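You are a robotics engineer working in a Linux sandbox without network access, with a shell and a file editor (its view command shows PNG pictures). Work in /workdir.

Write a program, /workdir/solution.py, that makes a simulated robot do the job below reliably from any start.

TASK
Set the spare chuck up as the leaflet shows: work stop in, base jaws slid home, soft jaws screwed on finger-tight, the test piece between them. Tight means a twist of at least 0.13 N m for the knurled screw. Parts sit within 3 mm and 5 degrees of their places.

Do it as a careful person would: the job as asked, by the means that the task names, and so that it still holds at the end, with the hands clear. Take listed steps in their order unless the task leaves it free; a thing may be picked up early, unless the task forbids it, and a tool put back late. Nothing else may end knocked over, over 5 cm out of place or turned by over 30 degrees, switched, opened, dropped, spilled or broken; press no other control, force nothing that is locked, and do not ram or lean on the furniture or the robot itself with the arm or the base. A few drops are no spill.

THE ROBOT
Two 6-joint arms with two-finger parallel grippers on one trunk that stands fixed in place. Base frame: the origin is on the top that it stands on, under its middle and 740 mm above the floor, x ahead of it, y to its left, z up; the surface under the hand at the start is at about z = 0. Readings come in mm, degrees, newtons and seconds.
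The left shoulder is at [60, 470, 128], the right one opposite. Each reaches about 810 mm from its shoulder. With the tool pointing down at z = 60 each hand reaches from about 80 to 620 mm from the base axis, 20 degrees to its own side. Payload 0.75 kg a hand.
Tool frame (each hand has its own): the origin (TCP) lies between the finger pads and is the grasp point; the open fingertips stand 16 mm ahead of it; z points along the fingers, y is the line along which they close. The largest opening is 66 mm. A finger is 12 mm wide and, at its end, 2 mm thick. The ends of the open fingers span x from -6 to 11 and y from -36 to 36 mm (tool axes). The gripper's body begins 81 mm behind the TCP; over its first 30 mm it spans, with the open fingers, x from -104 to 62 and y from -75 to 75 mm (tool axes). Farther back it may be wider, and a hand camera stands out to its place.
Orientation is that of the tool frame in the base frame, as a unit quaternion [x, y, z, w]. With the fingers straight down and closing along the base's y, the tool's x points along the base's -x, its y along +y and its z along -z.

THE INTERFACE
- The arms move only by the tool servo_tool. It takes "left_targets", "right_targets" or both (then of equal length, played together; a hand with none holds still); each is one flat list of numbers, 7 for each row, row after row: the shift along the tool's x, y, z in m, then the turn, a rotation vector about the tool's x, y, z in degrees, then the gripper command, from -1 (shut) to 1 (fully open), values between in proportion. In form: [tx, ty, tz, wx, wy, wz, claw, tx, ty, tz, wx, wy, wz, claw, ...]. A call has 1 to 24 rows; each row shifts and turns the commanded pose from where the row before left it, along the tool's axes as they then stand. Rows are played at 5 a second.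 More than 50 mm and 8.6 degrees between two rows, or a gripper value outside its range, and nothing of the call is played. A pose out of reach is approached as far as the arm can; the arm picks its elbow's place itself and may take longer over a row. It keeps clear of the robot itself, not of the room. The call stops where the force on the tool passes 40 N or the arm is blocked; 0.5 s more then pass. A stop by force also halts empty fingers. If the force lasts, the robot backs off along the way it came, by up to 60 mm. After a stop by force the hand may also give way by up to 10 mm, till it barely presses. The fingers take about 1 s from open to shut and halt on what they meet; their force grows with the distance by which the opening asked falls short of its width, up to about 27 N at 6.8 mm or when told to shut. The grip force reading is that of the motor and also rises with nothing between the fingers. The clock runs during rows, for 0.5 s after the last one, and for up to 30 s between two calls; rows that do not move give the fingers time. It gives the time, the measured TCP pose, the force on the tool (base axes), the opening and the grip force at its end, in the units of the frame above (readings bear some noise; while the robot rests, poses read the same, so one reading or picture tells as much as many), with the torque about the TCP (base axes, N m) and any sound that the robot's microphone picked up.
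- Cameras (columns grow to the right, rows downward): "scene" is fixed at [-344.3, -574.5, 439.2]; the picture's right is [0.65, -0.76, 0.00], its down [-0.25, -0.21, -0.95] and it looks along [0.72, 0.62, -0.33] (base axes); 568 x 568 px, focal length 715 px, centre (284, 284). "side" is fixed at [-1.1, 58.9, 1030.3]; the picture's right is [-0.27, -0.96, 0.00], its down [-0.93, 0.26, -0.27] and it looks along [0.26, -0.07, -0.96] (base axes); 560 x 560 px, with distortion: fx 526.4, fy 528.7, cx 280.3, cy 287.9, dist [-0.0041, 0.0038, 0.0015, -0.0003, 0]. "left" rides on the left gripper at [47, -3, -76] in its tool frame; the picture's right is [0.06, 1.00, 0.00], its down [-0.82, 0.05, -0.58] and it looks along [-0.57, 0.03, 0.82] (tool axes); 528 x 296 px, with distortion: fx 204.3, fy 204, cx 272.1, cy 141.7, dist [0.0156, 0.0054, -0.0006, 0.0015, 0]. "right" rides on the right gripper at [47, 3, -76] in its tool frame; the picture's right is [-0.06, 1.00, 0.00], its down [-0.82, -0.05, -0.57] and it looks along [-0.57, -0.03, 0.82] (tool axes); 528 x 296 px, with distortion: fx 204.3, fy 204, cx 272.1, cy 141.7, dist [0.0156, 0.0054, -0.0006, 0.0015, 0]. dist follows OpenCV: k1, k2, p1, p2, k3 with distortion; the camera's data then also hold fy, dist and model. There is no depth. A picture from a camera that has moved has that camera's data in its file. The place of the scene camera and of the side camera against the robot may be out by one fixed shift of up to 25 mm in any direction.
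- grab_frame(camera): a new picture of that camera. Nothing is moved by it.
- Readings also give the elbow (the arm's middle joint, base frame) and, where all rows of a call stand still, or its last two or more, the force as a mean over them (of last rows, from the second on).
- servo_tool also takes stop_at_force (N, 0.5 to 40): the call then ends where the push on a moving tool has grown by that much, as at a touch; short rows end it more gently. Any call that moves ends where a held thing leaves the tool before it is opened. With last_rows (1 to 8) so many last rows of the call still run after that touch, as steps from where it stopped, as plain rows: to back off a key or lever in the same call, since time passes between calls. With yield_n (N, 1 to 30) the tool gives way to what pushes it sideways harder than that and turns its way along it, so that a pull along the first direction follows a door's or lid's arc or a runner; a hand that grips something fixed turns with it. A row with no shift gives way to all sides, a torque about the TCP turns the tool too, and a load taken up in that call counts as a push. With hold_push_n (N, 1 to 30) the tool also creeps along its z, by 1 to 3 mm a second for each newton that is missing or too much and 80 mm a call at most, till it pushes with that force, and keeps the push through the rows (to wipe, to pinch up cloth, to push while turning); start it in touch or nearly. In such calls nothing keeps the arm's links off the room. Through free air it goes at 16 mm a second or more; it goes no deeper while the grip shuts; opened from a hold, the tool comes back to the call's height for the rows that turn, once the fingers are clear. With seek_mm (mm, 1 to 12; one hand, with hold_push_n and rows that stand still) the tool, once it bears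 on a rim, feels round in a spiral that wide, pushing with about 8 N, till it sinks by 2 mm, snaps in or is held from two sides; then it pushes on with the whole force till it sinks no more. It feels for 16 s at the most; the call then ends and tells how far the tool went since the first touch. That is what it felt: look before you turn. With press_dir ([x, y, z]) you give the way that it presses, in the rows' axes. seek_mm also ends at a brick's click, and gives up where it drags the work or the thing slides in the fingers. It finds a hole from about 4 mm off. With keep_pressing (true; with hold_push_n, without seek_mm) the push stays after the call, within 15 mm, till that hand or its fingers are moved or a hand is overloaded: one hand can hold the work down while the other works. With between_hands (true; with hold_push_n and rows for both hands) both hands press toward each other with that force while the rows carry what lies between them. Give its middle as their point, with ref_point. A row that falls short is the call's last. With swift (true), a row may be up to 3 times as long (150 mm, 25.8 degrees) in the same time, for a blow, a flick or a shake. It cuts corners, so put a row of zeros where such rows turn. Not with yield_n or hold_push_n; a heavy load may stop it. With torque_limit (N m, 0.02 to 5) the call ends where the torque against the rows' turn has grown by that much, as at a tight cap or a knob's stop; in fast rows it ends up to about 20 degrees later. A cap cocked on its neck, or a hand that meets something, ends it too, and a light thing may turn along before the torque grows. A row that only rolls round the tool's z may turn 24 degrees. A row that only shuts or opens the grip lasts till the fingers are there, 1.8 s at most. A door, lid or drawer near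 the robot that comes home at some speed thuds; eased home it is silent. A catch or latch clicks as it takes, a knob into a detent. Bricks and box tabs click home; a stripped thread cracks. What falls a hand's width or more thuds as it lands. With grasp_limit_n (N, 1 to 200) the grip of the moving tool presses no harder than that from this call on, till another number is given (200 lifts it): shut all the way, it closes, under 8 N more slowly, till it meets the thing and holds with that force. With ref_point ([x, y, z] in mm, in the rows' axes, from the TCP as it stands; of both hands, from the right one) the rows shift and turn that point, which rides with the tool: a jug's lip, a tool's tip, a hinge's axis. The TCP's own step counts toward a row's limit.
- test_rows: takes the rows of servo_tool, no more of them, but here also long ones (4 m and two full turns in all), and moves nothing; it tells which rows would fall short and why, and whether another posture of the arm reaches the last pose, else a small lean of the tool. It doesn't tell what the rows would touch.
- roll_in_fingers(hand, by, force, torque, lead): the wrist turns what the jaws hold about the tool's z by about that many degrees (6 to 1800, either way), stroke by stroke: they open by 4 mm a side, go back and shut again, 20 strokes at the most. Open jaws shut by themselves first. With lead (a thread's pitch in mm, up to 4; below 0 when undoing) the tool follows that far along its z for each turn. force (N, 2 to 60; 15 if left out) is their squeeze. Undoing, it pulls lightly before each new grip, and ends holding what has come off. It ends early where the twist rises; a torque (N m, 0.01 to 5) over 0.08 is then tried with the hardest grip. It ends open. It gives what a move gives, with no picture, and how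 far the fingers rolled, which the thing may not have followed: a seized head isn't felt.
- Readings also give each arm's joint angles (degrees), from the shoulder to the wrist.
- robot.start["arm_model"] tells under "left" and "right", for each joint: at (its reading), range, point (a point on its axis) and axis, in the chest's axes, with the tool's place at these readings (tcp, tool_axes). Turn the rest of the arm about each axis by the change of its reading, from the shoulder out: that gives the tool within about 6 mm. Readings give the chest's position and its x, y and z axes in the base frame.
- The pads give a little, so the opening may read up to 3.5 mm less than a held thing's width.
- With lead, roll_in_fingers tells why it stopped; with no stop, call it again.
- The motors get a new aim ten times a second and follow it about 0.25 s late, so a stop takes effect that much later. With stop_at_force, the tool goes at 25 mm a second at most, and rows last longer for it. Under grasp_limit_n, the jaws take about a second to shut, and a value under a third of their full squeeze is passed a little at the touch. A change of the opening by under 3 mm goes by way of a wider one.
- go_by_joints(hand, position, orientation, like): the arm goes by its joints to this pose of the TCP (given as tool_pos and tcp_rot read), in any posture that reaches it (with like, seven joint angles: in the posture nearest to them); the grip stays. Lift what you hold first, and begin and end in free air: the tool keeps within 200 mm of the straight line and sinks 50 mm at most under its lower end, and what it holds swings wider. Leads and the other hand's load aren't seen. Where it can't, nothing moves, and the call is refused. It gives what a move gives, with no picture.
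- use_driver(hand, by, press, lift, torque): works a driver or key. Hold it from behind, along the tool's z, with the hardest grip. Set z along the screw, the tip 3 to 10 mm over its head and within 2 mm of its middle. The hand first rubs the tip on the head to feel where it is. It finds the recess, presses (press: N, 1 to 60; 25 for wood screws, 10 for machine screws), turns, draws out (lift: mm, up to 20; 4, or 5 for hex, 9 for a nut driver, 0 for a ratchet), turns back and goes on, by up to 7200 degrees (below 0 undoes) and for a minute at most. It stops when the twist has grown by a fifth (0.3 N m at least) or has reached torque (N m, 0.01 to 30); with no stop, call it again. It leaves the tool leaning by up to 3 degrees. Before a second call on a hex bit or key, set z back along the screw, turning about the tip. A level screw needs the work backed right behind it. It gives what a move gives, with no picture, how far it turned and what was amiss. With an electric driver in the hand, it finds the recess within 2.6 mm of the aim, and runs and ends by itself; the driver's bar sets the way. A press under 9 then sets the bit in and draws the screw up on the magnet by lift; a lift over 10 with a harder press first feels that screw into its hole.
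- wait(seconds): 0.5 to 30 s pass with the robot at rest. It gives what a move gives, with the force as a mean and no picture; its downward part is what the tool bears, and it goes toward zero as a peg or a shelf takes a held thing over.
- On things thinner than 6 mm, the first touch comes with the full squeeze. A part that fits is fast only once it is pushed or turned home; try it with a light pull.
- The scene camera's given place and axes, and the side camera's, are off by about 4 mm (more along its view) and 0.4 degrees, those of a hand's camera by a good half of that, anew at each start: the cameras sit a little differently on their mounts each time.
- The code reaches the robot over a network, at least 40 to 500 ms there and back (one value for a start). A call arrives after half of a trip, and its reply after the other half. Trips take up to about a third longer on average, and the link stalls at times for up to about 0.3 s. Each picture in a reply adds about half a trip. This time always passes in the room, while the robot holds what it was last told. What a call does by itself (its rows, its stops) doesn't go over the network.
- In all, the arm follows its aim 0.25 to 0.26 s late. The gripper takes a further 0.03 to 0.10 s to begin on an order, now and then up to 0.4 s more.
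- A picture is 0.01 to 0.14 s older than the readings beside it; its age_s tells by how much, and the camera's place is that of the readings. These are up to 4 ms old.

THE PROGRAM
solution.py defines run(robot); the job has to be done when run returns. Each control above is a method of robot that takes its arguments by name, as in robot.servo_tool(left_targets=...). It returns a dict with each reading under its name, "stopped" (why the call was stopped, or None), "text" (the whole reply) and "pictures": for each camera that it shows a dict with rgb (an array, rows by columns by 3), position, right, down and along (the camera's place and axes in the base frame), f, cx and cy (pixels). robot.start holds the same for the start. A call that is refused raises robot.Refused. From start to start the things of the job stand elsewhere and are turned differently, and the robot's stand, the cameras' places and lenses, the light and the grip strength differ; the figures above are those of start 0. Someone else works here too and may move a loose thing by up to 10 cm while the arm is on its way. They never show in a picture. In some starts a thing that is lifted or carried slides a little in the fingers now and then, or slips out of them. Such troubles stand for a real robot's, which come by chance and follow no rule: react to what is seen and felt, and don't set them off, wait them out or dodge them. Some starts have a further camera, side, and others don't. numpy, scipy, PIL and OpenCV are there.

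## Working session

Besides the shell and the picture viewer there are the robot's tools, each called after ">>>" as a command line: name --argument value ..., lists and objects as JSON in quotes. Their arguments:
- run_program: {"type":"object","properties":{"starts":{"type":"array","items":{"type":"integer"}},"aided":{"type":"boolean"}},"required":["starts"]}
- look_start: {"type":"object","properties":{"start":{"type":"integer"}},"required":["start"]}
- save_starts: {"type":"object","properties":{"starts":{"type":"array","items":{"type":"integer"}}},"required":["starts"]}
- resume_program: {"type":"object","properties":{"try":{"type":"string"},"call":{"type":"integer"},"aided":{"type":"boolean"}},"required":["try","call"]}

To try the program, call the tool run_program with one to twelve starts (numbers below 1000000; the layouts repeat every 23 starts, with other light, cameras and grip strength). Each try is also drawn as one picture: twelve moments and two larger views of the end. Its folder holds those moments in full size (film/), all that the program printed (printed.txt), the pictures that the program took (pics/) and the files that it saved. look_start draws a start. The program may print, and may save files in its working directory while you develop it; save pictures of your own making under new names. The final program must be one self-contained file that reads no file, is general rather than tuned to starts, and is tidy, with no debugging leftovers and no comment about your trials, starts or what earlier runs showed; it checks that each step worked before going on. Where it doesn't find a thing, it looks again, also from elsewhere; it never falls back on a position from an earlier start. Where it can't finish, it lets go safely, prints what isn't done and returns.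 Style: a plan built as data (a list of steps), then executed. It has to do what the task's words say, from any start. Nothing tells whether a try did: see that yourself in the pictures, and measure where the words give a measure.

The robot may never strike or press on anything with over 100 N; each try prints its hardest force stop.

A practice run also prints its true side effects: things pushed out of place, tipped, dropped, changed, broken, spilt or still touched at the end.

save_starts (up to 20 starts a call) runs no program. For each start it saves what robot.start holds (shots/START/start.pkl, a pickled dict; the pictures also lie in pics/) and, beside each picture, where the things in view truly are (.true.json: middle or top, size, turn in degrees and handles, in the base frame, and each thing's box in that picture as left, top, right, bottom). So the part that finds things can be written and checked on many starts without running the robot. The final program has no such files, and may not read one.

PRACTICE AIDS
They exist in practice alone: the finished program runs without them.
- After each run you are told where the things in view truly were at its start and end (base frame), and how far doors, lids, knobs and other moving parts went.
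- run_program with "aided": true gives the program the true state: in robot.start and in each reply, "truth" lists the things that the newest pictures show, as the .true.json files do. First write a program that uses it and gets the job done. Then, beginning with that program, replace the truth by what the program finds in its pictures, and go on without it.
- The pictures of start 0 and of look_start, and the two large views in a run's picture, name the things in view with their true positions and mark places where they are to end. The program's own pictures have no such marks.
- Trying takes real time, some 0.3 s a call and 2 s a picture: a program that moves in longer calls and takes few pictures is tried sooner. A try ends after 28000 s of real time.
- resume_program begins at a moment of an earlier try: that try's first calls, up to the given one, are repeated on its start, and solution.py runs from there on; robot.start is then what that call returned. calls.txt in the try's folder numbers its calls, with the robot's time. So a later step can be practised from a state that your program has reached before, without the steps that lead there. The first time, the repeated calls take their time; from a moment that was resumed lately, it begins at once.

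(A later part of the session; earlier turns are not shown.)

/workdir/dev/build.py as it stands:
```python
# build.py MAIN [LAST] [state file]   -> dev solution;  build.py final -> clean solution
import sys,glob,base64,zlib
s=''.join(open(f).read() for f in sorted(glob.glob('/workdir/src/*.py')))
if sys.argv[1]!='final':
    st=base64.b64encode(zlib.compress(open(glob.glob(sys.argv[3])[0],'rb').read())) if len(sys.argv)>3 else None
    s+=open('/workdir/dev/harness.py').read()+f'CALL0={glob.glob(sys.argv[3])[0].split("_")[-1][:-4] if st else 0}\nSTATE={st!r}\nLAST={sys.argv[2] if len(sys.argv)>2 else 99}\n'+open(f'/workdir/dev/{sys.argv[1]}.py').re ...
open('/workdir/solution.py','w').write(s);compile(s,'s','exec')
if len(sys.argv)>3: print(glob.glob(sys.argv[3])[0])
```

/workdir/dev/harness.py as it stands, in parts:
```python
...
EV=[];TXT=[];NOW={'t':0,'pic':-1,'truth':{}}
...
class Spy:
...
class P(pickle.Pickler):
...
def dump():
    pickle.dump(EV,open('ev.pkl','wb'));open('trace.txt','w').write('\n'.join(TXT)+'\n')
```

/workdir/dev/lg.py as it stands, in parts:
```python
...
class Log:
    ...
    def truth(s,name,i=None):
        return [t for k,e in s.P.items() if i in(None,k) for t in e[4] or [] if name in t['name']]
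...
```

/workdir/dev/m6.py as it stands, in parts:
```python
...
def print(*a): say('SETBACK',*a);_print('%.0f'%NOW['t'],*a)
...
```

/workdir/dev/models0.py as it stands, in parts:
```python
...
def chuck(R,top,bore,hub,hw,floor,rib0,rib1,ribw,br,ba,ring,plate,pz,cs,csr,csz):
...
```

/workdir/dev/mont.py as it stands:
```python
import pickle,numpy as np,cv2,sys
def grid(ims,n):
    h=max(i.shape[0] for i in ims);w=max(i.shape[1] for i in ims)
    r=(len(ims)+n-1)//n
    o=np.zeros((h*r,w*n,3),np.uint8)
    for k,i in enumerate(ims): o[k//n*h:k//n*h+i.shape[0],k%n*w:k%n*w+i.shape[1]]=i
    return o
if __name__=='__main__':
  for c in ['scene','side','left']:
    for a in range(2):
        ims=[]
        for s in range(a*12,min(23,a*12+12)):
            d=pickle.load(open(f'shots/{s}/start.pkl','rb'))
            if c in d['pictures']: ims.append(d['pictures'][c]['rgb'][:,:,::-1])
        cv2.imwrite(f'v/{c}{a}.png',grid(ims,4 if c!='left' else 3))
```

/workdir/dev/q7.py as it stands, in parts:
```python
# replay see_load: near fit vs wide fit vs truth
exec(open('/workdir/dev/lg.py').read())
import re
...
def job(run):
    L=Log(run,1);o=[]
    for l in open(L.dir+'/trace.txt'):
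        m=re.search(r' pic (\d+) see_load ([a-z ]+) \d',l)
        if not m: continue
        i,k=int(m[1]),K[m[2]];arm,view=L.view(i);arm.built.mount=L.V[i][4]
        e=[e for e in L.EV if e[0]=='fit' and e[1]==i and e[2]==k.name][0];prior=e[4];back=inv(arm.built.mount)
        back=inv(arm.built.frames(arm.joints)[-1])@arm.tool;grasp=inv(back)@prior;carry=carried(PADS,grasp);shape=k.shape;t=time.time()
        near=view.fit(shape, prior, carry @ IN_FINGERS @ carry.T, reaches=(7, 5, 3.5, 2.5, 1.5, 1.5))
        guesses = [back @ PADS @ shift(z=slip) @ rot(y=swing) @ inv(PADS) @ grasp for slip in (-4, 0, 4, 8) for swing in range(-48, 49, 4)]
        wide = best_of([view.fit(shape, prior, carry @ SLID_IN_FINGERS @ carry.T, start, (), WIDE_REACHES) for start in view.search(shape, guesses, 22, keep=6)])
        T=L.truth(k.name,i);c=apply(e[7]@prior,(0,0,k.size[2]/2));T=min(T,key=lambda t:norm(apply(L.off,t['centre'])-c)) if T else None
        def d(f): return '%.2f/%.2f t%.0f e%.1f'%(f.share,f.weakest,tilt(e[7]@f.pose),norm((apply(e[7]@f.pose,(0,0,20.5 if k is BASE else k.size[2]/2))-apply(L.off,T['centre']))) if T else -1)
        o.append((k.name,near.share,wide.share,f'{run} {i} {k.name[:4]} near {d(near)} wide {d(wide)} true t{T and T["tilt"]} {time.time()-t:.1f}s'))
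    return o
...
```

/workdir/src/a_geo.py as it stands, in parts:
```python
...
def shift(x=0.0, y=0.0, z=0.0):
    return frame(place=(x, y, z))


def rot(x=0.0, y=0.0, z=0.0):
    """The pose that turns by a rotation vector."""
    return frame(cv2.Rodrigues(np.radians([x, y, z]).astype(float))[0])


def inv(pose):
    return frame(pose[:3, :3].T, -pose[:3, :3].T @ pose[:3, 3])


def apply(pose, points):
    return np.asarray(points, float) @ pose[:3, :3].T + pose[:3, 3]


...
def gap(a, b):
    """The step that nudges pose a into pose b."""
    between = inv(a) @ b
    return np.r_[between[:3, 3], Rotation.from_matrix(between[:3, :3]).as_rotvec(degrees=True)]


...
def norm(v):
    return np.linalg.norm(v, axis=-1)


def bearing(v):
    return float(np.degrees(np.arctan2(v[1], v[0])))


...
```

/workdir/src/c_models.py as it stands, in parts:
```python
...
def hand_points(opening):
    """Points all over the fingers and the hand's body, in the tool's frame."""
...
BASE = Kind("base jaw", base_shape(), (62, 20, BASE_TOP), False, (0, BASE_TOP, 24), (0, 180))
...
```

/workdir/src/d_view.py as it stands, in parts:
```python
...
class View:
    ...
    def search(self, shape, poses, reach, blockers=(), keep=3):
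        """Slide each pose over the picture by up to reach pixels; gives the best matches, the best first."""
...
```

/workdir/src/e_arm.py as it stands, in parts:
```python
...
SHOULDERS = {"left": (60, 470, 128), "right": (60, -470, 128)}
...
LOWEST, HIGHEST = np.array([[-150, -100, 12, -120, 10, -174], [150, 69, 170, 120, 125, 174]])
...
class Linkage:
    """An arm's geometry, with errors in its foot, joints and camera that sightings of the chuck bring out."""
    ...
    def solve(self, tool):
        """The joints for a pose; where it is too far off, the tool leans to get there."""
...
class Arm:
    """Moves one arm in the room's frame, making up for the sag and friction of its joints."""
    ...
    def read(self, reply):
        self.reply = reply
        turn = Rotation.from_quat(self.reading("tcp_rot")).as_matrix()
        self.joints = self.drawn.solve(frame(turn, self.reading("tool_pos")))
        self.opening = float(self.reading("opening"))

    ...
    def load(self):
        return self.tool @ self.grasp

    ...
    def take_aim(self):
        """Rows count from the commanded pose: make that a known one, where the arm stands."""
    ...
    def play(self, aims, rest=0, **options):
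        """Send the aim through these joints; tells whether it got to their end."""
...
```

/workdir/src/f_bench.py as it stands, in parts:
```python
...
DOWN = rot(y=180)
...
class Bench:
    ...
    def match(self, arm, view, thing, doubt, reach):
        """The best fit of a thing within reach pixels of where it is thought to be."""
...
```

```bash
cd /workdir; grep -c "robot's body" runs/0{19,2?}_*/trace.txt | grep -v ':0' | tr '\n' ' '; grep -h "out of reach" runs/02*/trace.txt | grep -oE '\(row [0-9]+: [^;]*;' | sed 's/.row [0-9]*: //' | sort | uniq -c; grep -h "robot's body" runs/026_start44/trace.txt | head -1 | cut -c60-; cat > dev/q8.py <<'EOF'
exec(open('/workdir/dev/lg.py').read())
import re
R=[]
for d in sorted(glob.glob('/workdir/runs/02[02346]_*')):
    try: EV=pickle.load(open(d+'/ev.pkl','rb'))
    except Exception: continue
    M=[e for e in EV if e[0]=='move'];Lk={s:Linkage(s,0) for s in SHOULDERS}
    T=[l for l in open(d+'/trace.txt') if re.match(r'\d+ \d+  (move|travel)<',l)]
    for e in M:
        tool=Lk[e[1]].tool(e[5]);P=apply(tool,hand_points(38))-SHOULDERS[e[1]];r=norm(P[:,:2]);k=r.argmin()
        miss=(Lk[e[1]].tool(np.clip(e[3][-1],LOWEST,HIGHEST))-tool)[:3,3]
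        if r[k]<112: R.append((r[k],d[-11:].replace('_start','s'),e[1][0],(tool[:3,3]).round(),e[5].round(),'pt',hand_points(38)[k].round(),'z %.0f'%(P[k,2]+128),'miss',miss.round()))
last=None
for x in sorted(R,key=lambda x:x[0]):
    key=(x[1],tuple((x[4]/8).round()))
    if key!=last: print('%.0f'%x[0],*x[1:])
    last=key
EOF
python3 dev/q8.py | sed 's/\. */ /g; s/  */ /g' | head -70
```

```text
runs/021_start1/trace.txt:1 runs/024_start26/trace.txt:19 runs/026_start42/trace.txt:6 runs/026_start44/trace.txt:7       4 joint 1 at its end (1 is at the shoulder);
      2 joint 1, 5, 6 at its end (1 is at the shoulder);
      6 joint 5 at its end (1 is at the shoulder);
      8 joint 6 at its end (1 is at the shoulder);
      1 the arm can't take that pose from this posture;
     33 the arm would meet the robot's body;
 left hand out of reach, approached as far as the arm can: row 6 (row 6: the arm would meet the robot's body; short by 6.0 mm and 0.0 degrees)
1 024s26 r [ -8 -475 222 ] [174 -62 133 4 103 112 ] pt [-30 -52 -66 ] z 280 miss [169 -83 -65 ]
2 024s26 r [ 41 -474 211 ] [ 175 -41 136 2 124 -175 ] pt [-89 9 -81 ] z 331 miss [-3 8 0 ]
3 024s26 r [ 145 -477 309 ] [ -86 -63 118 29 119 -130 ] pt [ 17 47 -95 ] z 374 miss [-100 1 -153 ]
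3 024s26 r [ 144 -476 313 ] [ -94 -60 117 31 125 -130 ] pt [ 17 47 -95 ] z 380 miss [ -5 15 -203 ]
3 024s26 r [ 137 -475 321 ] [ -91 -59 114 28 126 -141 ] pt [ 10 52 -66 ] z 362 miss [ 6 4 -7 ]
4 024s26 r [ 48 -470 204 ] [ 174 -44 138 0 123 -157 ] pt [-74 27 -81 ] z 316 miss [ -5 1 -48 ]
4 024s26 r [ 34 -477 211 ] [ 175 -40 136 3 123 -175 ] pt [-104 9 -81 ] z 340 miss [-45 76 -39 ]
4 024s26 r [ 45 -478 203 ] [ 168 -44 138 4 123 -173 ] pt [-74 9 -81 ] z 313 miss [ -2 5 -47 ]
6 024s26 r [ 46 -475 203 ] [ 168 -45 138 3 123 -171 ] pt [-74 9 -81 ] z 313 miss [ -0 9 -47 ]
12 026s44 l [147 431 158 ] [-95 -41 149 28 106 -88 ] pt [ 34 78 -95 ] z 254 miss [ 0 -23 -29 ]
16 024s26 r [ 95 -516 205 ] [-50 -49 134 -1 111 12 ] pt [ 62 -14 -68 ] z 288 miss [-50 46 -49 ]
21 024s26 r [ 42 -382 173 ] [ 46 -41 142 23 107 34 ] pt [ 34 -78 -79 ] z 252 miss [ 24 -90 -16 ]
22 024s26 r [ -10 -401 157 ] [ 75 -36 146 26 104 -144 ] pt [-34 78 -79 ] z 236 miss [ 91 -84 -75 ]
25 024s26 r [ 140 -402 229 ] [ 24 -49 128 9 103 -106 ] pt [ -17 78 -111 ] z 340 miss [-75 11 -79 ]
26 024s26 r [ 66 -391 136 ] [ 59 -39 145 10 97 -133 ] pt [-34 78 -79 ] z 233 miss [-63 -80 -53 ]
29 024s26 r [ 36 -404 170 ] [ 69 -42 141 14 107 32 ] pt [ 30 -70 -66 ] z 244 miss [ 27 -71 -14 ]
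32 026s44 l [147 379 103 ] [ -96 -39 154 29 82 -109 ] pt [ 34 78 -79 ] z 164 miss [ 2 -34 -27 ]
35 026s44 l [133 401 181 ] [-98 -37 141 25 108 28 ] pt [ 30 -70 -66 ] z 241 miss [ -2 -19 -27 ]
40 026s42 l [150 411 168 ] [-84 -38 142 25 103 24 ] pt [ 34 -78 -79 ] z 235 miss [ -0 -1 -13 ]
43 026s44 l [144 378 101 ] [-65 -40 149 11 76 -76 ] pt [ 34 78 -79 ] z 184 miss [ 15 -29 -24 ]
46 024s26 r [ 66 -392 172 ] [127 -35 140 -16 109 -26 ] pt [ 18 41 -29 ] z 206 miss [ -3 -87 -15 ]
46 026s42 l [163 396 111 ] [-37 -38 146 1 78 147 ] pt [-104 -27 -81 ] z 202 miss [ 2 -2 1 ]
47 026s44 l [100 399 159 ] [-44 -32 138 -7 104 129 ] pt [-34 -78 -79 ] z 266 miss [ 16 -12 -31 ]
49 026s42 l [169 392 91 ] [-37 -37 149 1 71 147 ] pt [-104 -27 -81 ] z 177 miss [ 11 -10 -15 ]
49 026s38 l [190 437 213 ] [-16 -44 129 1 95 73 ] pt [ 34 -78 -111 ] z 323 miss [ 0 -1 -2 ]
50 026s42 l [170 388 94 ] [-38 -37 149 1 71 147 ] pt [-104 -27 -81 ] z 179 miss [ 10 -7 -18 ]
50 026s44 l [ 83 397 148 ] [-29 -22 143 -16 107 140 ] pt [ 10 -23 12 ] z 140 miss [ 12 -6 -15 ]
51 020s11 l [185 528 212 ] [ 16 -44 129 6 94 109 ] pt [ -34 -78 -111 ] z 321 miss [-0 -0 -1 ]
53 024s34 l [188 527 214 ] [ 16 -43 128 6 94 109 ] pt [ -34 -78 -111 ] z 323 miss [-0 1 -0 ]
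53 026s38 l [190 518 212 ] [ 19 -43 129 1 94 107 ] pt [ -34 -78 -111 ] z 322 miss [-1 -1 -1 ]
54 020s11 l [194 448 210 ] [-18 -44 129 6 94 75 ] pt [ 34 -78 -111 ] z 322 miss [-0 -1 0 ]
56 026s42 l [177 383 67 ] [-38 -34 153 1 61 146 ] pt [-104 -27 -81 ] z 147 miss [ 2 -1 -25 ]
56 026s42 l [172 383 126 ] [-38 -40 143 -0 77 145 ] pt [-104 -27 -81 ] z 209 miss [ 2 -1 -15 ]
57 026s42 l [179 380 77 ] [-37 -35 151 0 63 147 ] pt [-104 -27 -130 ] z 206 miss [ 1 2 -1 ]
57 024s34 l [196 447 213 ] [-18 -43 129 6 95 76 ] pt [ 34 -78 -111 ] z 325 miss [ 0 0 -0 ]
58 026s42 l [179 380 62 ] [-37 -33 153 0 59 146 ] pt [-104 -27 -130 ] z 190 miss [ 1 1 -19 ]
58 024s26 r [ -23 -439 151 ] [158 -28 138 0 102 146 ] pt [-104 -27 -81 ] z 273 miss [129 -45 -69 ]
61 /020s3 r [ 200 -498 208 ] [-11 -43 129 -1 93 -98 ] pt [ -17 78 -111 ] z 317 miss [ 0 -3 1 ]
61 /020s3 r [ 200 -420 207 ] [ 20 -42 129 -0 92 -67 ] pt [ 34 78 -111 ] z 317 miss [ 0 -0 1 ]
61 /020s3 r [ 200 -500 208 ] [-12 -43 129 -0 93 -99 ] pt [ -17 78 -111 ] z 318 miss [ 0 -1 0 ]
62 /022s3 r [ 200 -500 208 ] [-12 -43 129 0 93 -99 ] pt [ -17 78 -111 ] z 318 miss [-0 0 -1 ]
62 024s26 r [ 222 -416 292 ] [ 42 -42 115 -21 98 -101 ] pt [ -34 78 -111 ] z 376 miss [-16 -85 -83 ]
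62 026s44 l [137 371 102 ] [-43 -32 145 -6 80 131 ] pt [-34 -78 -79 ] z 194 miss [ 21 -18 -30 ]
62 020s22 l [201 501 211 ] [ 11 -41 128 1 94 104 ] pt [-34 -78 -79 ] z 290 miss [ 0 -0 -1 ]
63 /022s3 r [ 201 -421 208 ] [ 19 -41 128 0 92 -68 ] pt [ 34 78 -111 ] z 318 miss [-1 1 -1 ]
63 /020s8 l [199 423 213 ] [-17 -41 127 -1 94 72 ] pt [ 34 -78 -79 ] z 293 miss [2 0 0 ]
63 /022s3 r [ 202 -500 209 ] [-12 -42 129 -0 93 -99 ] pt [ -17 78 -111 ] z 318 miss [-2 -1 -1 ]
64 /022s3 r [ 202 -420 209 ] [ 20 -41 128 -0 92 -67 ] pt [ 34 78 -111 ] z 319 miss [-1 0 -1 ]
64 /022s3 r [ 202 -500 208 ] [-12 -42 129 -0 92 -98 ] pt [ -17 78 -111 ] z 318 miss [-2 -0 -1 ]
64 026s44 l [140 369 101 ] [-43 -32 145 -5 78 131 ] pt [-34 -78 -79 ] z 193 miss [ 19 -16 -27 ]
64 /022s3 r [ 202 -420 209 ] [ 19 -41 128 0 92 -68 ] pt [ 34 78 -111 ] z 318 miss [-2 0 -1 ]
65 026s40 l [204 502 214 ] [ 12 -42 127 1 94 101 ] pt [ -34 -78 -111 ] z 324 miss [ 0 0 -1 ]
65 026s40 l [201 421 211 ] [-20 -41 127 1 93 70 ] pt [ 34 -78 -79 ] z 291 miss [2 0 1 ]
66 /020s8 l [204 503 215 ] [ 15 -41 127 -1 94 104 ] pt [ -34 -78 -111 ] z 327 miss [-1 0 -1 ]
66 024s26 l [199 420 210 ] [-17 -40 127 -2 94 74 ] pt [ 34 -78 -79 ] z 292 miss [1 0 0 ]
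66 026s42 l [139 413 165 ] [-38 -34 136 1 101 4 ] pt [ 62 -14 -68 ] z 252 miss [ 7 -1 -12 ]
67 024s26 l [202 498 209 ] [ 13 -40 127 -2 95 104 ] pt [-34 -78 -79 ] z 292 miss [-1 0 0 ]
67 026s44 l [113 402 173 ] [-54 -32 135 1 107 1 ] pt [ 62 -14 -68 ] z 263 miss [ 15 -16 -23 ]
67 024s26 r [ 204 -501 209 ] [ -12 -41 128 0 93 -100 ] pt [ -17 78 -111 ] z 320 miss [ 2 -0 -0 ]
67 020s22 l [202 423 210 ] [-20 -40 127 1 94 73 ] pt [ 34 -78 -79 ] z 291 miss [ 1 -0 -1 ]
67 024s26 r [ 205 -421 208 ] [ 19 -40 128 -0 92 -69 ] pt [ 34 78 -111 ] z 318 miss [0 1 1 ]
68 026s42 l [143 411 166 ] [-37 -35 135 1 100 5 ] pt [ 62 -14 -68 ] z 252 miss [ 3 0 -13 ]
68 /020s3 l [201 422 214 ] [-16 -39 126 -2 95 75 ] pt [ 34 -78 -79 ] z 295 miss [ 0 0 -0 ]
68 026s42 l [158 392 125 ] [-27 -24 138 -8 91 156 ] pt [-104 -27 -81 ] z 244 miss [ 8 -2 -14 ]
68 /020s3 l [202 422 213 ] [-17 -39 127 -2 95 75 ] pt [ 34 -78 -79 ] z 294 miss [-0 -1 -0 ]
69 /022s3 l [206 496 214 ] [ 12 -40 126 -1 95 103 ] pt [-34 -78 -79 ] z 296 miss [-0 -1 -1 ]
69 026s42 l [143 410 170 ] [-37 -34 135 1 101 3 ] pt [ 62 -14 -68 ] z 256 miss [ 3 2 -17 ]
69 /022s3 l [202 420 212 ] [-18 -39 126 -1 95 74 ] pt [ 34 -78 -79 ] z 294 miss [ 1 -1 0 ]
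69 /022s3 l [206 496 214 ] [ 11 -40 126 -1 95 103 ] pt [-34 -78 -79 ] z 296 miss [-1 -1 -1 ]
70 /020s3 l [206 498 215 ] [ 12 -39 126 -1 95 104 ] pt [-34 -78 -79 ] z 296 miss [ 0 -0 -1 ]Exception ignored on flushing sys.stdout:
BrokenPipeError: [Errno 32] Broken pipe
```

```bash
cd /workdir && cat > dev/m7.py <<'EOF'
# map the self-collision guard with test_rows
def run(robot):
    arm=Arm(robot,'left');arm.robot=Spy(robot);arm.take_aim();D=arm.drawn;out=[]
    def P(r,z,pitch,lean,roll): return shift(60,470)@rot(z=-40)@shift(r,0,z)@rot(x=lean)@rot(y=-pitch)@DOWN@rot(z=roll)
    arm.play([D.solve(P(330,200,0,0,0))],rest=2);here=D.tool(arm.aim)
    cases=[(z,p,0,q) for z in (40,80,140,210) for p in (-20,0,20,40) for q in range(-165,166,30)]+[(z,10,25,q) for z in (40,140) for q in range(-135,136,30)]
    for z,p,l,q in cases:
        rs=list(range(290,80,-10));poses=[P(330,200,0,0,q/2),P(330,200,0,0,q)]+[P(r,z,p,l,q) for r in rs];rows=[];a=here
        for b in poses: s=gap(a,b);rows+=[*s[:3]/1000,*s[3:],1.0];a=b
        try: t=robot.test_rows(left_targets=[float(x) for x in rows])['text']
        except robot.Refused as e: t='REF '+str(e)
        out.append((z,p,l,q,t))
    pickle.dump(out,open('map.pkl','wb'));print(out[13][-1][:600])
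EOF
python3 dev/build.py m7
```

```text
(no output)
```

>>> run_program --starts '[0]' --aided true

```text
start 0: the program ran to its end; ended at 46 s after 214 calls; force stops 0; side effects: none; picture: runs/027_start0/film.png
truly, at the start (base frame, mm): work stop middle [418.0, 185.0, 17.0], turned -116.0 degrees; base jaw middle [218.0, 205.0, 21.0], turned -159.0 degrees; soft jaw middle [186.0, -137.0, 15.0], turned -27.0 degrees; base jaw middle [217.0, 273.0, 21.0], turned 140.0 degrees; soft jaw middle [282.0, -127.0, 15.0], turned -6.0 degrees; base jaw middle [330.0, 320.0, 21.0], turned 170.0 degrees; soft jaw middle [252.0, -280.0, 15.0], turned -1.0 degrees; test piece middle [361.0, 384.0, 24.0], turned -95.0 degrees; knurled screw middle [377.0, -195.0, 25.0], turned -93.0 degrees; knurled screw middle [374.0, -245.0, 25.0], turned -93.0 degrees; knurled screw middle [372.0, -294.0, 25.0], turned -93.0 degrees; screw holder middle [374.0, -245.0, 12.0], turned -93.0 degrees; parts bin middle [535.0, -440.0, 63.0], turned -90.0 degrees; leaflet middle [570.0, 34.0, 133.0], turned -90.0 degrees
truly, at the end (base frame, mm): work stop middle [418.0, 185.0, 17.0], turned -116.0 degrees; base jaw middle [218.0, 205.0, 21.0], turned -159.0 degrees; soft jaw middle [186.0, -137.0, 15.0], turned -27.0 degrees; base jaw middle [217.0, 273.0, 21.0], turned 140.0 degrees; soft jaw middle [282.0, -127.0, 15.0], turned -6.0 degrees; base jaw middle [330.0, 320.0, 21.0], turned 170.0 degrees; soft jaw middle [252.0, -280.0, 15.0], turned -1.0 degrees; test piece middle [361.0, 384.0, 24.0], turned -95.0 degrees; knurled screw middle [377.0, -195.0, 25.0], turned -93.0 degrees; knurled screw middle [374.0, -245.0, 25.0], turned -93.0 degrees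; knurled screw middle [372.0, -294.0, 25.0], turned -93.0 degrees; screw holder middle [374.0, -245.0, 12.0], turned -93.0 degrees; parts bin middle [535.0, -440.0, 63.0], turned -90.0 degrees; leaflet middle [570.0, 34.0, 133.0], turned -90.0 degrees; g clamp middle [595.0, 490.0, 13.0], turned -80.0 degrees
left hand would fall short: row 16, 17, 18, 19, 20, 21, 22, 23 (row 16: the arm would meet the robot's body; short by 10.0 mm and 0.0 degrees; no clear posture reaches the last pose from here)
```

```bash
cd /workdir && cat > dev/q9.py <<'EOF'
exec(open('/workdir/dev/lg.py').read())
import re
D=Linkage('left',0);out=pickle.load(open('/workdir/runs/027_start0/map.pkl','rb'))
def P(r,z,pitch,lean,roll): return shift(60,470)@rot(z=-40)@shift(r,0,z)@rot(x=lean)@rot(y=-pitch)@DOWN@rot(z=roll)
T={};lim=[]
for z,p,l,q,t in out:
    m=re.search(r'\(row (\d+): ([^;]*); short by ([\d.]+) mm',t)
    if not m: s='  --'
    else:
        r=290-10*(int(m[1])-3)+float(m[3]);s='%3.0f%s'%(r,' ' if 'body' in m[2] else 'j')
        if 'body' in m[2] and int(m[1])>3: lim.append((r,z,p,l,q))
    T.setdefault((z,p,l),[]).append(s)
if __name__=='__main__':
    for k,v in T.items(): print('%-13s'%str(k),' '.join(v))
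EOF
python3 dev/q9.py
```

```text
(40, -20, 0)  125  149  161  161  151  135  132  149  161  161  152  129 
(40, 0, 0)    142  170  180  180  174  146  141  172  181  179  174  145 
(40, 20, 0)   205  188  214  214  190  165  161  187  213  215  190  209 
(40, 40, 0)   280  245  240  239  220  218  220  216  239  240  238  279 
(80, -20, 0)  125  142  156  158  151  136  133  148  158  156  146  129 
(80, 0, 0)    126  149  162  162  155  134  130  152  163  162  152  130 
(80, 20, 0)   165  161  177  176  165  137  134  162  178  176  165  164 
(80, 40, 0)   226  193  202  203  196  165  164  193  204  202  196  230 
(140, -20, 0)   --   --   --   --   --   --   --   --   --   --   --   --
(140, 0, 0)     --   --   --   --   --   --   --   --   --   --   --   --
(140, 20, 0)    --   --   --   --   --   --   --   --   --   --   --   --
(140, 40, 0)  168  116  124  126  105    --   -- 103  122  126  120  169 
(210, -20, 0)   --   --   --   --   --   --   --   --   --   --   --   --
(210, 0, 0)     --   --   --   --   --   --   --   --   --   --   --   --
(210, 20, 0)    --   --   --   --   --   --   --   --   --   --   --   --
(210, 40, 0)    --   --   --   --   --   --   --   --   --   --   --   --
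(40, 10, 25)  281j 189  185  186  154  143  175  189  185  185 
(140, 10, 25) 137j 104  106  101    --   --  98  106  105   96 
```

```bash
cd /workdir; cat > dev/q10.py <<'EOF'
exec(open('/workdir/dev/q9.py').read().split("if __name__")[0])
lim=[x for x in lim if x[1]<100]
def limit(H,R,z,p,l,q,pts):
    A=apply(P(0,z,p,l,q),pts)-(60,470,0);A=apply(rot(z=40),A);A=A[(A[:,2]<H)&(abs(A[:,1])<R)]
    return (np.sqrt(R*R-A[:,1]**2)-A[:,0]).max() if len(A) else 0
for name,pts in (('all',hand_points(66)),('noext',hand_points(66)[(hand_points(66)[:,0]>-40)|(hand_points(66)[:,2]<-100)])):
  for H in (130,140,150,160):
    for R in (100,110,115):
        e=np.array([limit(H,R,*x[1:],pts)-x[0] for x in lim]);print(name,H,R,np.percentile(e,[0,5,50,95,100]))
EOF
python3 dev/q10.py
```

```text
all 130 100 [-19.3 -15.3   3.2  45.8  65.4]
all 130 110 [-8.9 -4.9 13.4 56.9 75.4]
all 130 115 [-3.7  0.3 18.4 62.4 80.4]
all 140 100 [-19.3 -14.    4.4  45.8  65.4]
all 140 110 [-8.9 -4.  14.7 56.9 75.4]
all 140 115 [-3.7  1.  19.9 62.4 80.4]
all 150 100 [-19.3 -13.9  11.8  51.8  65.4]
all 150 110 [-8.9 -3.9 22.  62.2 75.4]
all 150 115 [-3.7  1.1 27.2 67.3 80.4]
all 160 100 [-19.3 -13.9  17.4  52.6  65.4]
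all 160 110 [-8.9 -3.9 27.5 62.7 75.4]
all 160 115 [-3.7  1.1 32.5 67.7 80.4]
noext 130 100 [-19.3 -15.3   2.6  41.3  48.9]
noext 130 110 [-8.9 -4.9 12.7 51.3 58.9]
noext 130 115 [-3.7  0.3 17.9 56.3 63.9]
noext 140 100 [-19.3 -15.3   3.   41.3  48.9]
noext 140 110 [-8.9 -4.9 13.3 51.3 58.9]
noext 140 115 [-3.7  0.3 18.3 56.3 63.9]
noext 150 100 [-19.3 -15.3   8.6  41.4  56.4]
noext 150 110 [-8.9 -4.9 18.9 51.5 66.4]
noext 150 115 [-3.7  0.3 24.  56.6 71.4]
noext 160 100 [-19.3 -15.3   9.   45.4  56.4]
noext 160 110 [-8.9 -4.9 19.4 56.7 66.4]
noext 160 115 [-3.7  0.3 24.5 61.9 71.4]
```

```bash
cd /workdir && for s in 39 41; do n=$(grep -n 'STEP put a soft jaw on (slot 1' runs/026_start$s/trace.txt | head -1 | cut -d: -f1); sed -n "$n,+36p" runs/026_start$s/trace.txt | grep -v -e '<recover' -e 'look chuck' | cut -c1-130; done; cat > dev/q11.py <<'EOF'
# true r of base jaws per picture
exec(open('/workdir/dev/lg.py').read())
for run in sys.argv[2:]:
    L=Log(run,2);C=inv(L.b.chuck.pose)@L.off;last={};o=[]
    for i in sorted(L.P):
        if i>int(sys.argv[1]): break
        for t in L.truth('base jaw',i):
            p=apply(C,t['centre'])
            if abs(p[2]-69)<2 and norm(p[:2])<100:
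                k=round(bearing(p)/60)%6
                if abs(last.get(k,0)-norm(p[:2]))>1.5: last[k]=norm(p[:2]);o.append('p%d:s%d r%.0f'%(i,k*60,last[k]))
    print(run,'; '.join(o))
EOF
python3 dev/q11.py 60 026s{23,28,30,33,35,37,38,39,40,41}
```

```text
325 STEP put a soft jaw on (slot 1)
325 PLAN soft jaw [63 24 30] right pitch 0 cost 0 slack 27 [54 22 101 -1 57 -155] [72 43 48 -1 89 -107] cpu 0.0
330 169  travel<park 19 l [281.2 398.1 231.9] o65.8 F[2 -2 1]  
336 170  travel<take 24 r [329.7 -276.8 181.9] o42.1 F[-3 -2 -2]  
342 171  travel<take 24 r [316.0 -138.3 102.8] o42.1 F[-0 0 1]  
343 172  travel<take 3 r [315.5 -138.1 73.5] o42.1 F[1 0 2]  
343   pic 40 measure soft jaw 0.89/0.76 174 [0.4 -0.7 0.6 0.0 -0.2 -0.4]
346 174  move<settle 9 r [312.6 -137.1 20.6] o42.1 F[1 0 2]  
347 175  move<settle 2 r [312.9 -139.1 18.4] o42.1 F[-3 -4 0]  
348 176  move<settle 2 r [313.2 -138.7 19.8] o42.1 F[-1 -0 -2]  
349 177  move<settle 2 r [314.2 -137.5 20.8] o42.1 F[-1 -1 -1]  
350 178  grip<shut_on 1 r [314.8 -136.6 21.3] o23.4 F[-1 0 -1]  
352 179  move<pick 5 r [-72.5 186.8 -60.4 0.1 -0.4 30.2] o23.1 F[0 -1 -3]  
355 180  travel<lower 13 r [-1.8 2.3 26.9 -0.2 0.2 -0.0] o22.9 F[-0 -2 -2]  
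355   pic 41 see_load soft jaw 0.96/0.92 192 [-1.6 0.1 -20.4 -0.2 2.9 0.3]
357 182  move<settle 3 r [-0.3 0.9 8.4 0.3 -0.0 0.3] o22.9 F[-3 -9 -4]  
358 183  press<work_in 5 r [-0.8 -0.9 6.3 -0.8 0.3 -0.1] o22.9 F[2 7 5]  
361 184  stir<work_in 11 r [0.5 -0.0 6.3 -0.3 0.3 0.0] o22.9 F[-0 -3 0]  
364 185  stir<work_in 11 r [1.0 -1.6 7.0 -0.5 0.2 0.2] o22.9 F[0 1 -0]  
365 186  move<lower 2 r [1.0 -1.7 11.6 0.1 -0.0 0.1] o22.9 F[-3 -9 -4]  
365   pic 42 see_load soft jaw 0.95/0.91 191 [0.8 0.3 0.3 0.3 -1.0 -0.0]
367 188  move<settle 2 r [-0.3 -0.8 11.9 -0.4 0.2 0.0] o22.9 F[4 10 1]  
369 189  press<work_in 7 r [-0.4 -1.6 6.2 -0.5 0.2 -0.0] o22.9 F[2 5 10]  
372 190  stir<work_in 11 r [-3.1 -0.2 6.3 -0.6 0.3 -0.1] o22.9 F[5 7 9]  
375 191  stir<work_in 11 r [1.2 0.1 6.3 -0.5 0.3 -0.0] o22.9 F[0 3 -1]  
376 192  move<lower 2 r [1.8 1.0 12.2 0.1 -0.2 -0.1] o22.9 F[-2 -8 -3]  
376   pic 43 see_load soft jaw 0.94/0.86 185 [0.5 -0.0 0.3 -0.2 -1.0 -0.0]
377 194  move<settle 2 r [0.7 -1.6 10.4 -0.4 0.1 -0.0] o22.9 F[-1 -4 -0]  
379 195  press<work_in 6 r [0.4 -2.2 8.1 -0.5 0.1 -0.0] o22.9 F[1 1 1]  
382 196  stir<work_in 11 r [-1.4 -0.7 5.8 -0.7 0.3 -0.2] o22.9 F[2 2 3]  
385 197  stir<work_in 11 r [-3.6 0.4 6.0 -0.5 0.3 -0.3] o22.9 F[4 6 5]  
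386 198  move<lower 2 r [1.3 1.1 10.0 -0.1 -0.3 -0.1] o22.9 F[-2 -8 -4]  
386   pic 44 see_load soft jaw 0.96/0.90 174 [1.1 0.2 0.8 0.3 -2.1 -0.1]
302 STEP put a soft jaw on (slot 1)
302 PLAN soft jaw [63 24 30] right pitch 0 cost 0 slack 38 [61 15 112 -2 55 96] [77 39 54 -2 88 -107] cpu 0.0
308 150  travel<park 20 l [281.8 399.3 232.3] o65.8 F[3 -1 1]  
312 151  travel<take 17 r [248.9 -152.6 75.9] o42.0 F[0 -0 2]  
312   pic 36 measure soft jaw 0.95/0.91 188 [-1.7 -2.4 -7.2 0.3 0.3 0.0]
314 153  move<settle 3 r [246.6 -153.4 67.7] o42.0 F[1 -0 2]  
316 154  move<settle 9 r [245.9 -153.2 16.4] o42.7 F[1 -2 19]  
317 155  move<settle 2 r [245.9 -153.2 16.5] o42.5 F[1 -2 20]  
319 156  move<settle 2 r [245.9 -153.1 16.6] o42.7 F[-2 -2 22]  
320 157  move<settle 2 r [245.9 -153.2 16.6] o42.7 F[-2 -1 22]  
321 158  grip<shut_on 1 r [243.8 -156.0 16.7] o23.0 F[-5 -6 25]  
323 159  move<pick 5 r [-61.9 203.3 -71.8 -0.8 -1.3 141.2] o23.0 F[0 1 -3]  
328 160  travel<lower 24 r [-53.5 90.0 19.2 1.3 0.5 -118.4] o23.0 F[-2 -4 -1]  
334 161  travel<lower 24 r [-9.0 9.1 21.3 0.7 -0.1 -17.3] o23.0 F[-2 -6 -2]  
336 162  travel<lower 7 r [-0.1 0.4 20.0 0.6 -0.0 -0.2] o23.0 F[1 2 1]  
336   pic 37 see_load soft jaw 0.85/0.75 166 [0.5 -2.5 -0.6 0.3 0.5 -0.4]
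338 164  move<settle 4 r [0.4 -0.2 8.9 0.4 -0.2 0.0] o23.0 F[2 7 -0]  
340 165  press<work_in 5 r [-0.1 0.2 -0.6 0.3 0.1 -0.0] o23.0 F[1 8 -0]  
341 166  press<work_in 2 r [-0.8 0.2 -0.9 0.1 -0.0 -0.1] o23.0 F[1 1 10]  
342 167  ease<release 1 r [-0.9 -0.0 -1.0 0.1 -0.2 -0.1] o23.0 F[-0 0 1]  
343 168  grip<release 1 r [193.6 36.4 105.5] o31.9 F[0 0 -0]  
345 169  move<release 7 r [193.4 34.8 144.9] o31.9 F[-1 -6 -2]  
346 170  grip<release 1 r [193.4 35.0 144.9] o66.0 F[-3 -6 -3]  
346   pic 38 measure soft jaw 0.45/0.26 86 [-6.4 -0.4 -0.6 0.3 -0.0 4.3]
348 172  move<measure 3 r [193.3 35.2 157.7] o66.0 F[-2 -8 -3]  
348   pic 39 measure soft jaw 0.42/0.15 79 [-5.2 0.7 -0.3 0.0 -0.1 0.1]
348 SETBACK put a soft jaw on (slot 1): the soft jaw can't be seen in its place
026s23 p22:s180 r60; p37:s60 r60; p41:s300 r60; p56:s60 r62
026s28 p22:s180 r60; p26:s60 r60; p30:s300 r60
026s30 p31:s180 r60; p37:s60 r60; p41:s300 r60
026s33 p26:s180 r60; p30:s60 r60; p38:s300 r60
026s35 p21:s180 r60; p25:s60 r60; p35:s300 r61
026s37 p21:s180 r60; p25:s60 r60; p29:s300 r60; p55:s180 r62
026s38 p26:s180 r60; p30:s60 r60; p36:s300 r60
026s39 p27:s180 r60; p33:s60 r60; p39:s300 r60; p41:s180 r66; p56:s180 r69
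026s40 p35:s180 r60; p39:s60 r60; p49:s300 r60
026s41 p22:s180 r94; p31:s60 r60; p35:s300 r60
```

```bash
cd /workdir
n=$(grep -n 'STEP slide a base jaw home (slot 1' runs/026_start41/trace.txt | head -1 | cut -d: -f1); sed -n "$((n+8)),+22p" runs/026_start41/trace.txt | cut -c1-220; head -22 runs/026_start41/trace.txt | grep pic | cut -c1-120; cat > dev/q12.py <<'EOF'
exec(open('/workdir/dev/lg.py').read())
for run in sys.argv[1:]:
    L=Log(run,4)
    for a in L.b.arms: print(run,a.side[0],len(a.mount_gaps),np.array(a.mount_gaps)[:,:3].round(1).tolist()[:3],gap(inv(a.drawn.mount),inv(a.built.mount))[:3],a.built.errors[6:15])
EOF
python3 dev/q12.py 026s41 026s39 026s40; python3 dev/ov.py 026s41 1.3 2 22 36
```

```text
164 64  move<pick 5 l [6.8 -142.8 -28.3 -0.4 0.0 11.2] o19.7 F[-0 -0 -5]  
166 65  travel<slide 9 l [32.6 -1.6 42.7 -0.4 -0.1 -0.1] o19.7 F[-1 4 -3]  
166   pic 20 see_load base jaw 0.75/0.69 171 [-0.5 0.0 0.3 0.0 0.6 0.2]
166   pic 20 look chuck 0.96/0.83 69 [0.4 -0.1 -0.3 0.0 0.0 0.1]
169 67  move<settle 6 l [54.6 1.1 29.0 0.1 4.9 0.1] o19.7 F[-0 -4 -2]  
171 68  move<settle 5 l [52.8 1.2 2.1 -0.1 5.0 -0.0] o19.7 F[0 2 -2]  
172 69  move<settle 2 l [54.1 0.7 1.8 -0.2 5.0 -0.0] o19.7 F[1 -3 -4]  
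174 70  press<slide 4 l [47.8 -0.3 4.0 -0.1 5.1 -0.0] o19.7 F[-1 -5 -4]  
176 71  press<slide 7 l [47.7 -1.0 -3.3 -0.1 5.1 0.3] o19.7 F[-2 -2 2]  
177 72  press<slide 2 l [47.6 -0.8 -3.4 0.0 4.9 0.2] o19.7 F[-1 4 -1]  
177   pic 21 see_load base jaw 0.78/0.72 186 [-1.7 -0.2 -0.0 -0.2 3.2 -0.2]
177   pic 21 look chuck 0.94/0.77 45 [0.1 -0.3 -0.1 0.0 -0.0 0.1]
179 74  press<slide 4 l [44.6 -1.4 1.2 0.1 0.2 -0.1] o19.7 F[-1 3 -4]  
180 75  press<slide 3 l [43.2 -1.5 1.2 0.1 0.2 -0.4] o19.7 F[-2 3 -4]  
184 76  press<push_home 12 l [9.7 -1.1 4.4 0.4 -0.6 -0.6] o19.7 F[-12 4 -1]  
185 77  ease<release 1 l [9.8 -1.3 4.4 0.4 -0.6 -0.6] o19.7 F[1 -6 -1]  
186 78  grip<release 1 l [174.6 40.1 94.4] o27.6 F[-0 0 0]  
188 79  move<release 5 l [174.3 41.0 124.9] o27.6 F[-1 -1 -1]  
189 80  grip<release 1 l [175.4 41.1 125.2] o65.5 F[-0 -0 -1]  
189   pic 22 look chuck 0.97/0.90 94 [-0.0 0.0 -0.1 -0.1 0.0 -0.1]
189   pic 22 measure base jaw 0.52/0.21 111 [-6.7 -0.4 -1.3 -0.0 -0.1 0.3]
192 82  move<measure 3 l [174.7 42.5 141.7] o65.5 F[0 -1 -2]  
192   pic 23 look chuck 0.97/0.89 94 [-0.2 0.0 -0.0 -0.0 0.0 -0.0]
0   pic -1 find_chuck chuck 0.85/0.77 509 [12.8 -15.4 -10.7 -0.2 0.3 -0.0]
9   pic 0 calibrate chuck 0.79/0.73 455 [39.8 -34.4 -8.8 -2.2 -1.1 3.2]
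13   pic 1 calibrate chuck 0.71/0.67 411 [-4.8 0.8 5.0 0.3 0.5 0.4]
22   pic 2 calibrate chuck 0.70/0.68 399 [-0.7 -2.3 4.3 -0.8 0.1 -0.6]
34   pic 3 calibrate chuck 0.79/0.75 496 [-14.4 21.0 0.3 1.5 1.2 -1.0]
38   pic 4 calibrate chuck 0.73/0.66 426 [-0.1 1.5 -0.2 0.1 0.1 -0.0]
46   pic 5 calibrate chuck 0.72/0.68 419 [0.7 -0.1 0.2 0.0 -0.1 -0.0]
026s41 l 5 [[-1.2, 1.6, 2.8], [-1.1, 1.6, 2.7], [-1.1, 1.6, 2.7]] [-1.1  1.6  2.7] [-0.  -0.4 -0.   0.5 -1.3 -1.2 -0.7 -0.   0.5]
026s41 r 5 [[-0.9, 2.3, -3.7], [-4.5, -0.3, 4.8], [-4.5, -0.3, 4.7]] [-0.9  2.3 -3.7] [-0.1  0.1 -0.7  1.9 -1.7  2.7 -0.1 -0.  -0.1]
026s39 l 5 [[-0.2, 1.4, 0.9], [-0.1, 1.4, 0.8], [-0.1, 1.4, 0.8]] [-0.1  1.4  0.8] [-0.  -0.4 -0.   0.6 -2.2  2.9 -0.5  0.1  0.4]
026s39 r 5 [[-3.0, -0.9, 2.7], [-3.0, -0.9, 2.7], [-3.0, -0.9, 2.8]] [-3.  -0.9  2.8] [-0.   0.2 -0.1  1.  -0.1 -2.  -0.2  0.  -0.3]
026s40 l 5 [[-1.8, 2.4, 3.3], [-1.8, 2.4, 3.3], [-1.7, 2.3, 3.2]] [-1.8  2.4  3.2] [ 0.  -0.4  0.4 -0.4 -0.   0.5 -0.6  0.2  0.2]
026s40 r 5 [[-1.7, -2.0, 1.8], [-1.7, -2.0, 1.8], [-1.7, -2.0, 1.8]] [-1.7 -2.   1.8] [ 0.   0.2 -0.1  0.1  0.9 -4.3 -0.2 -0.  -0.2]
```

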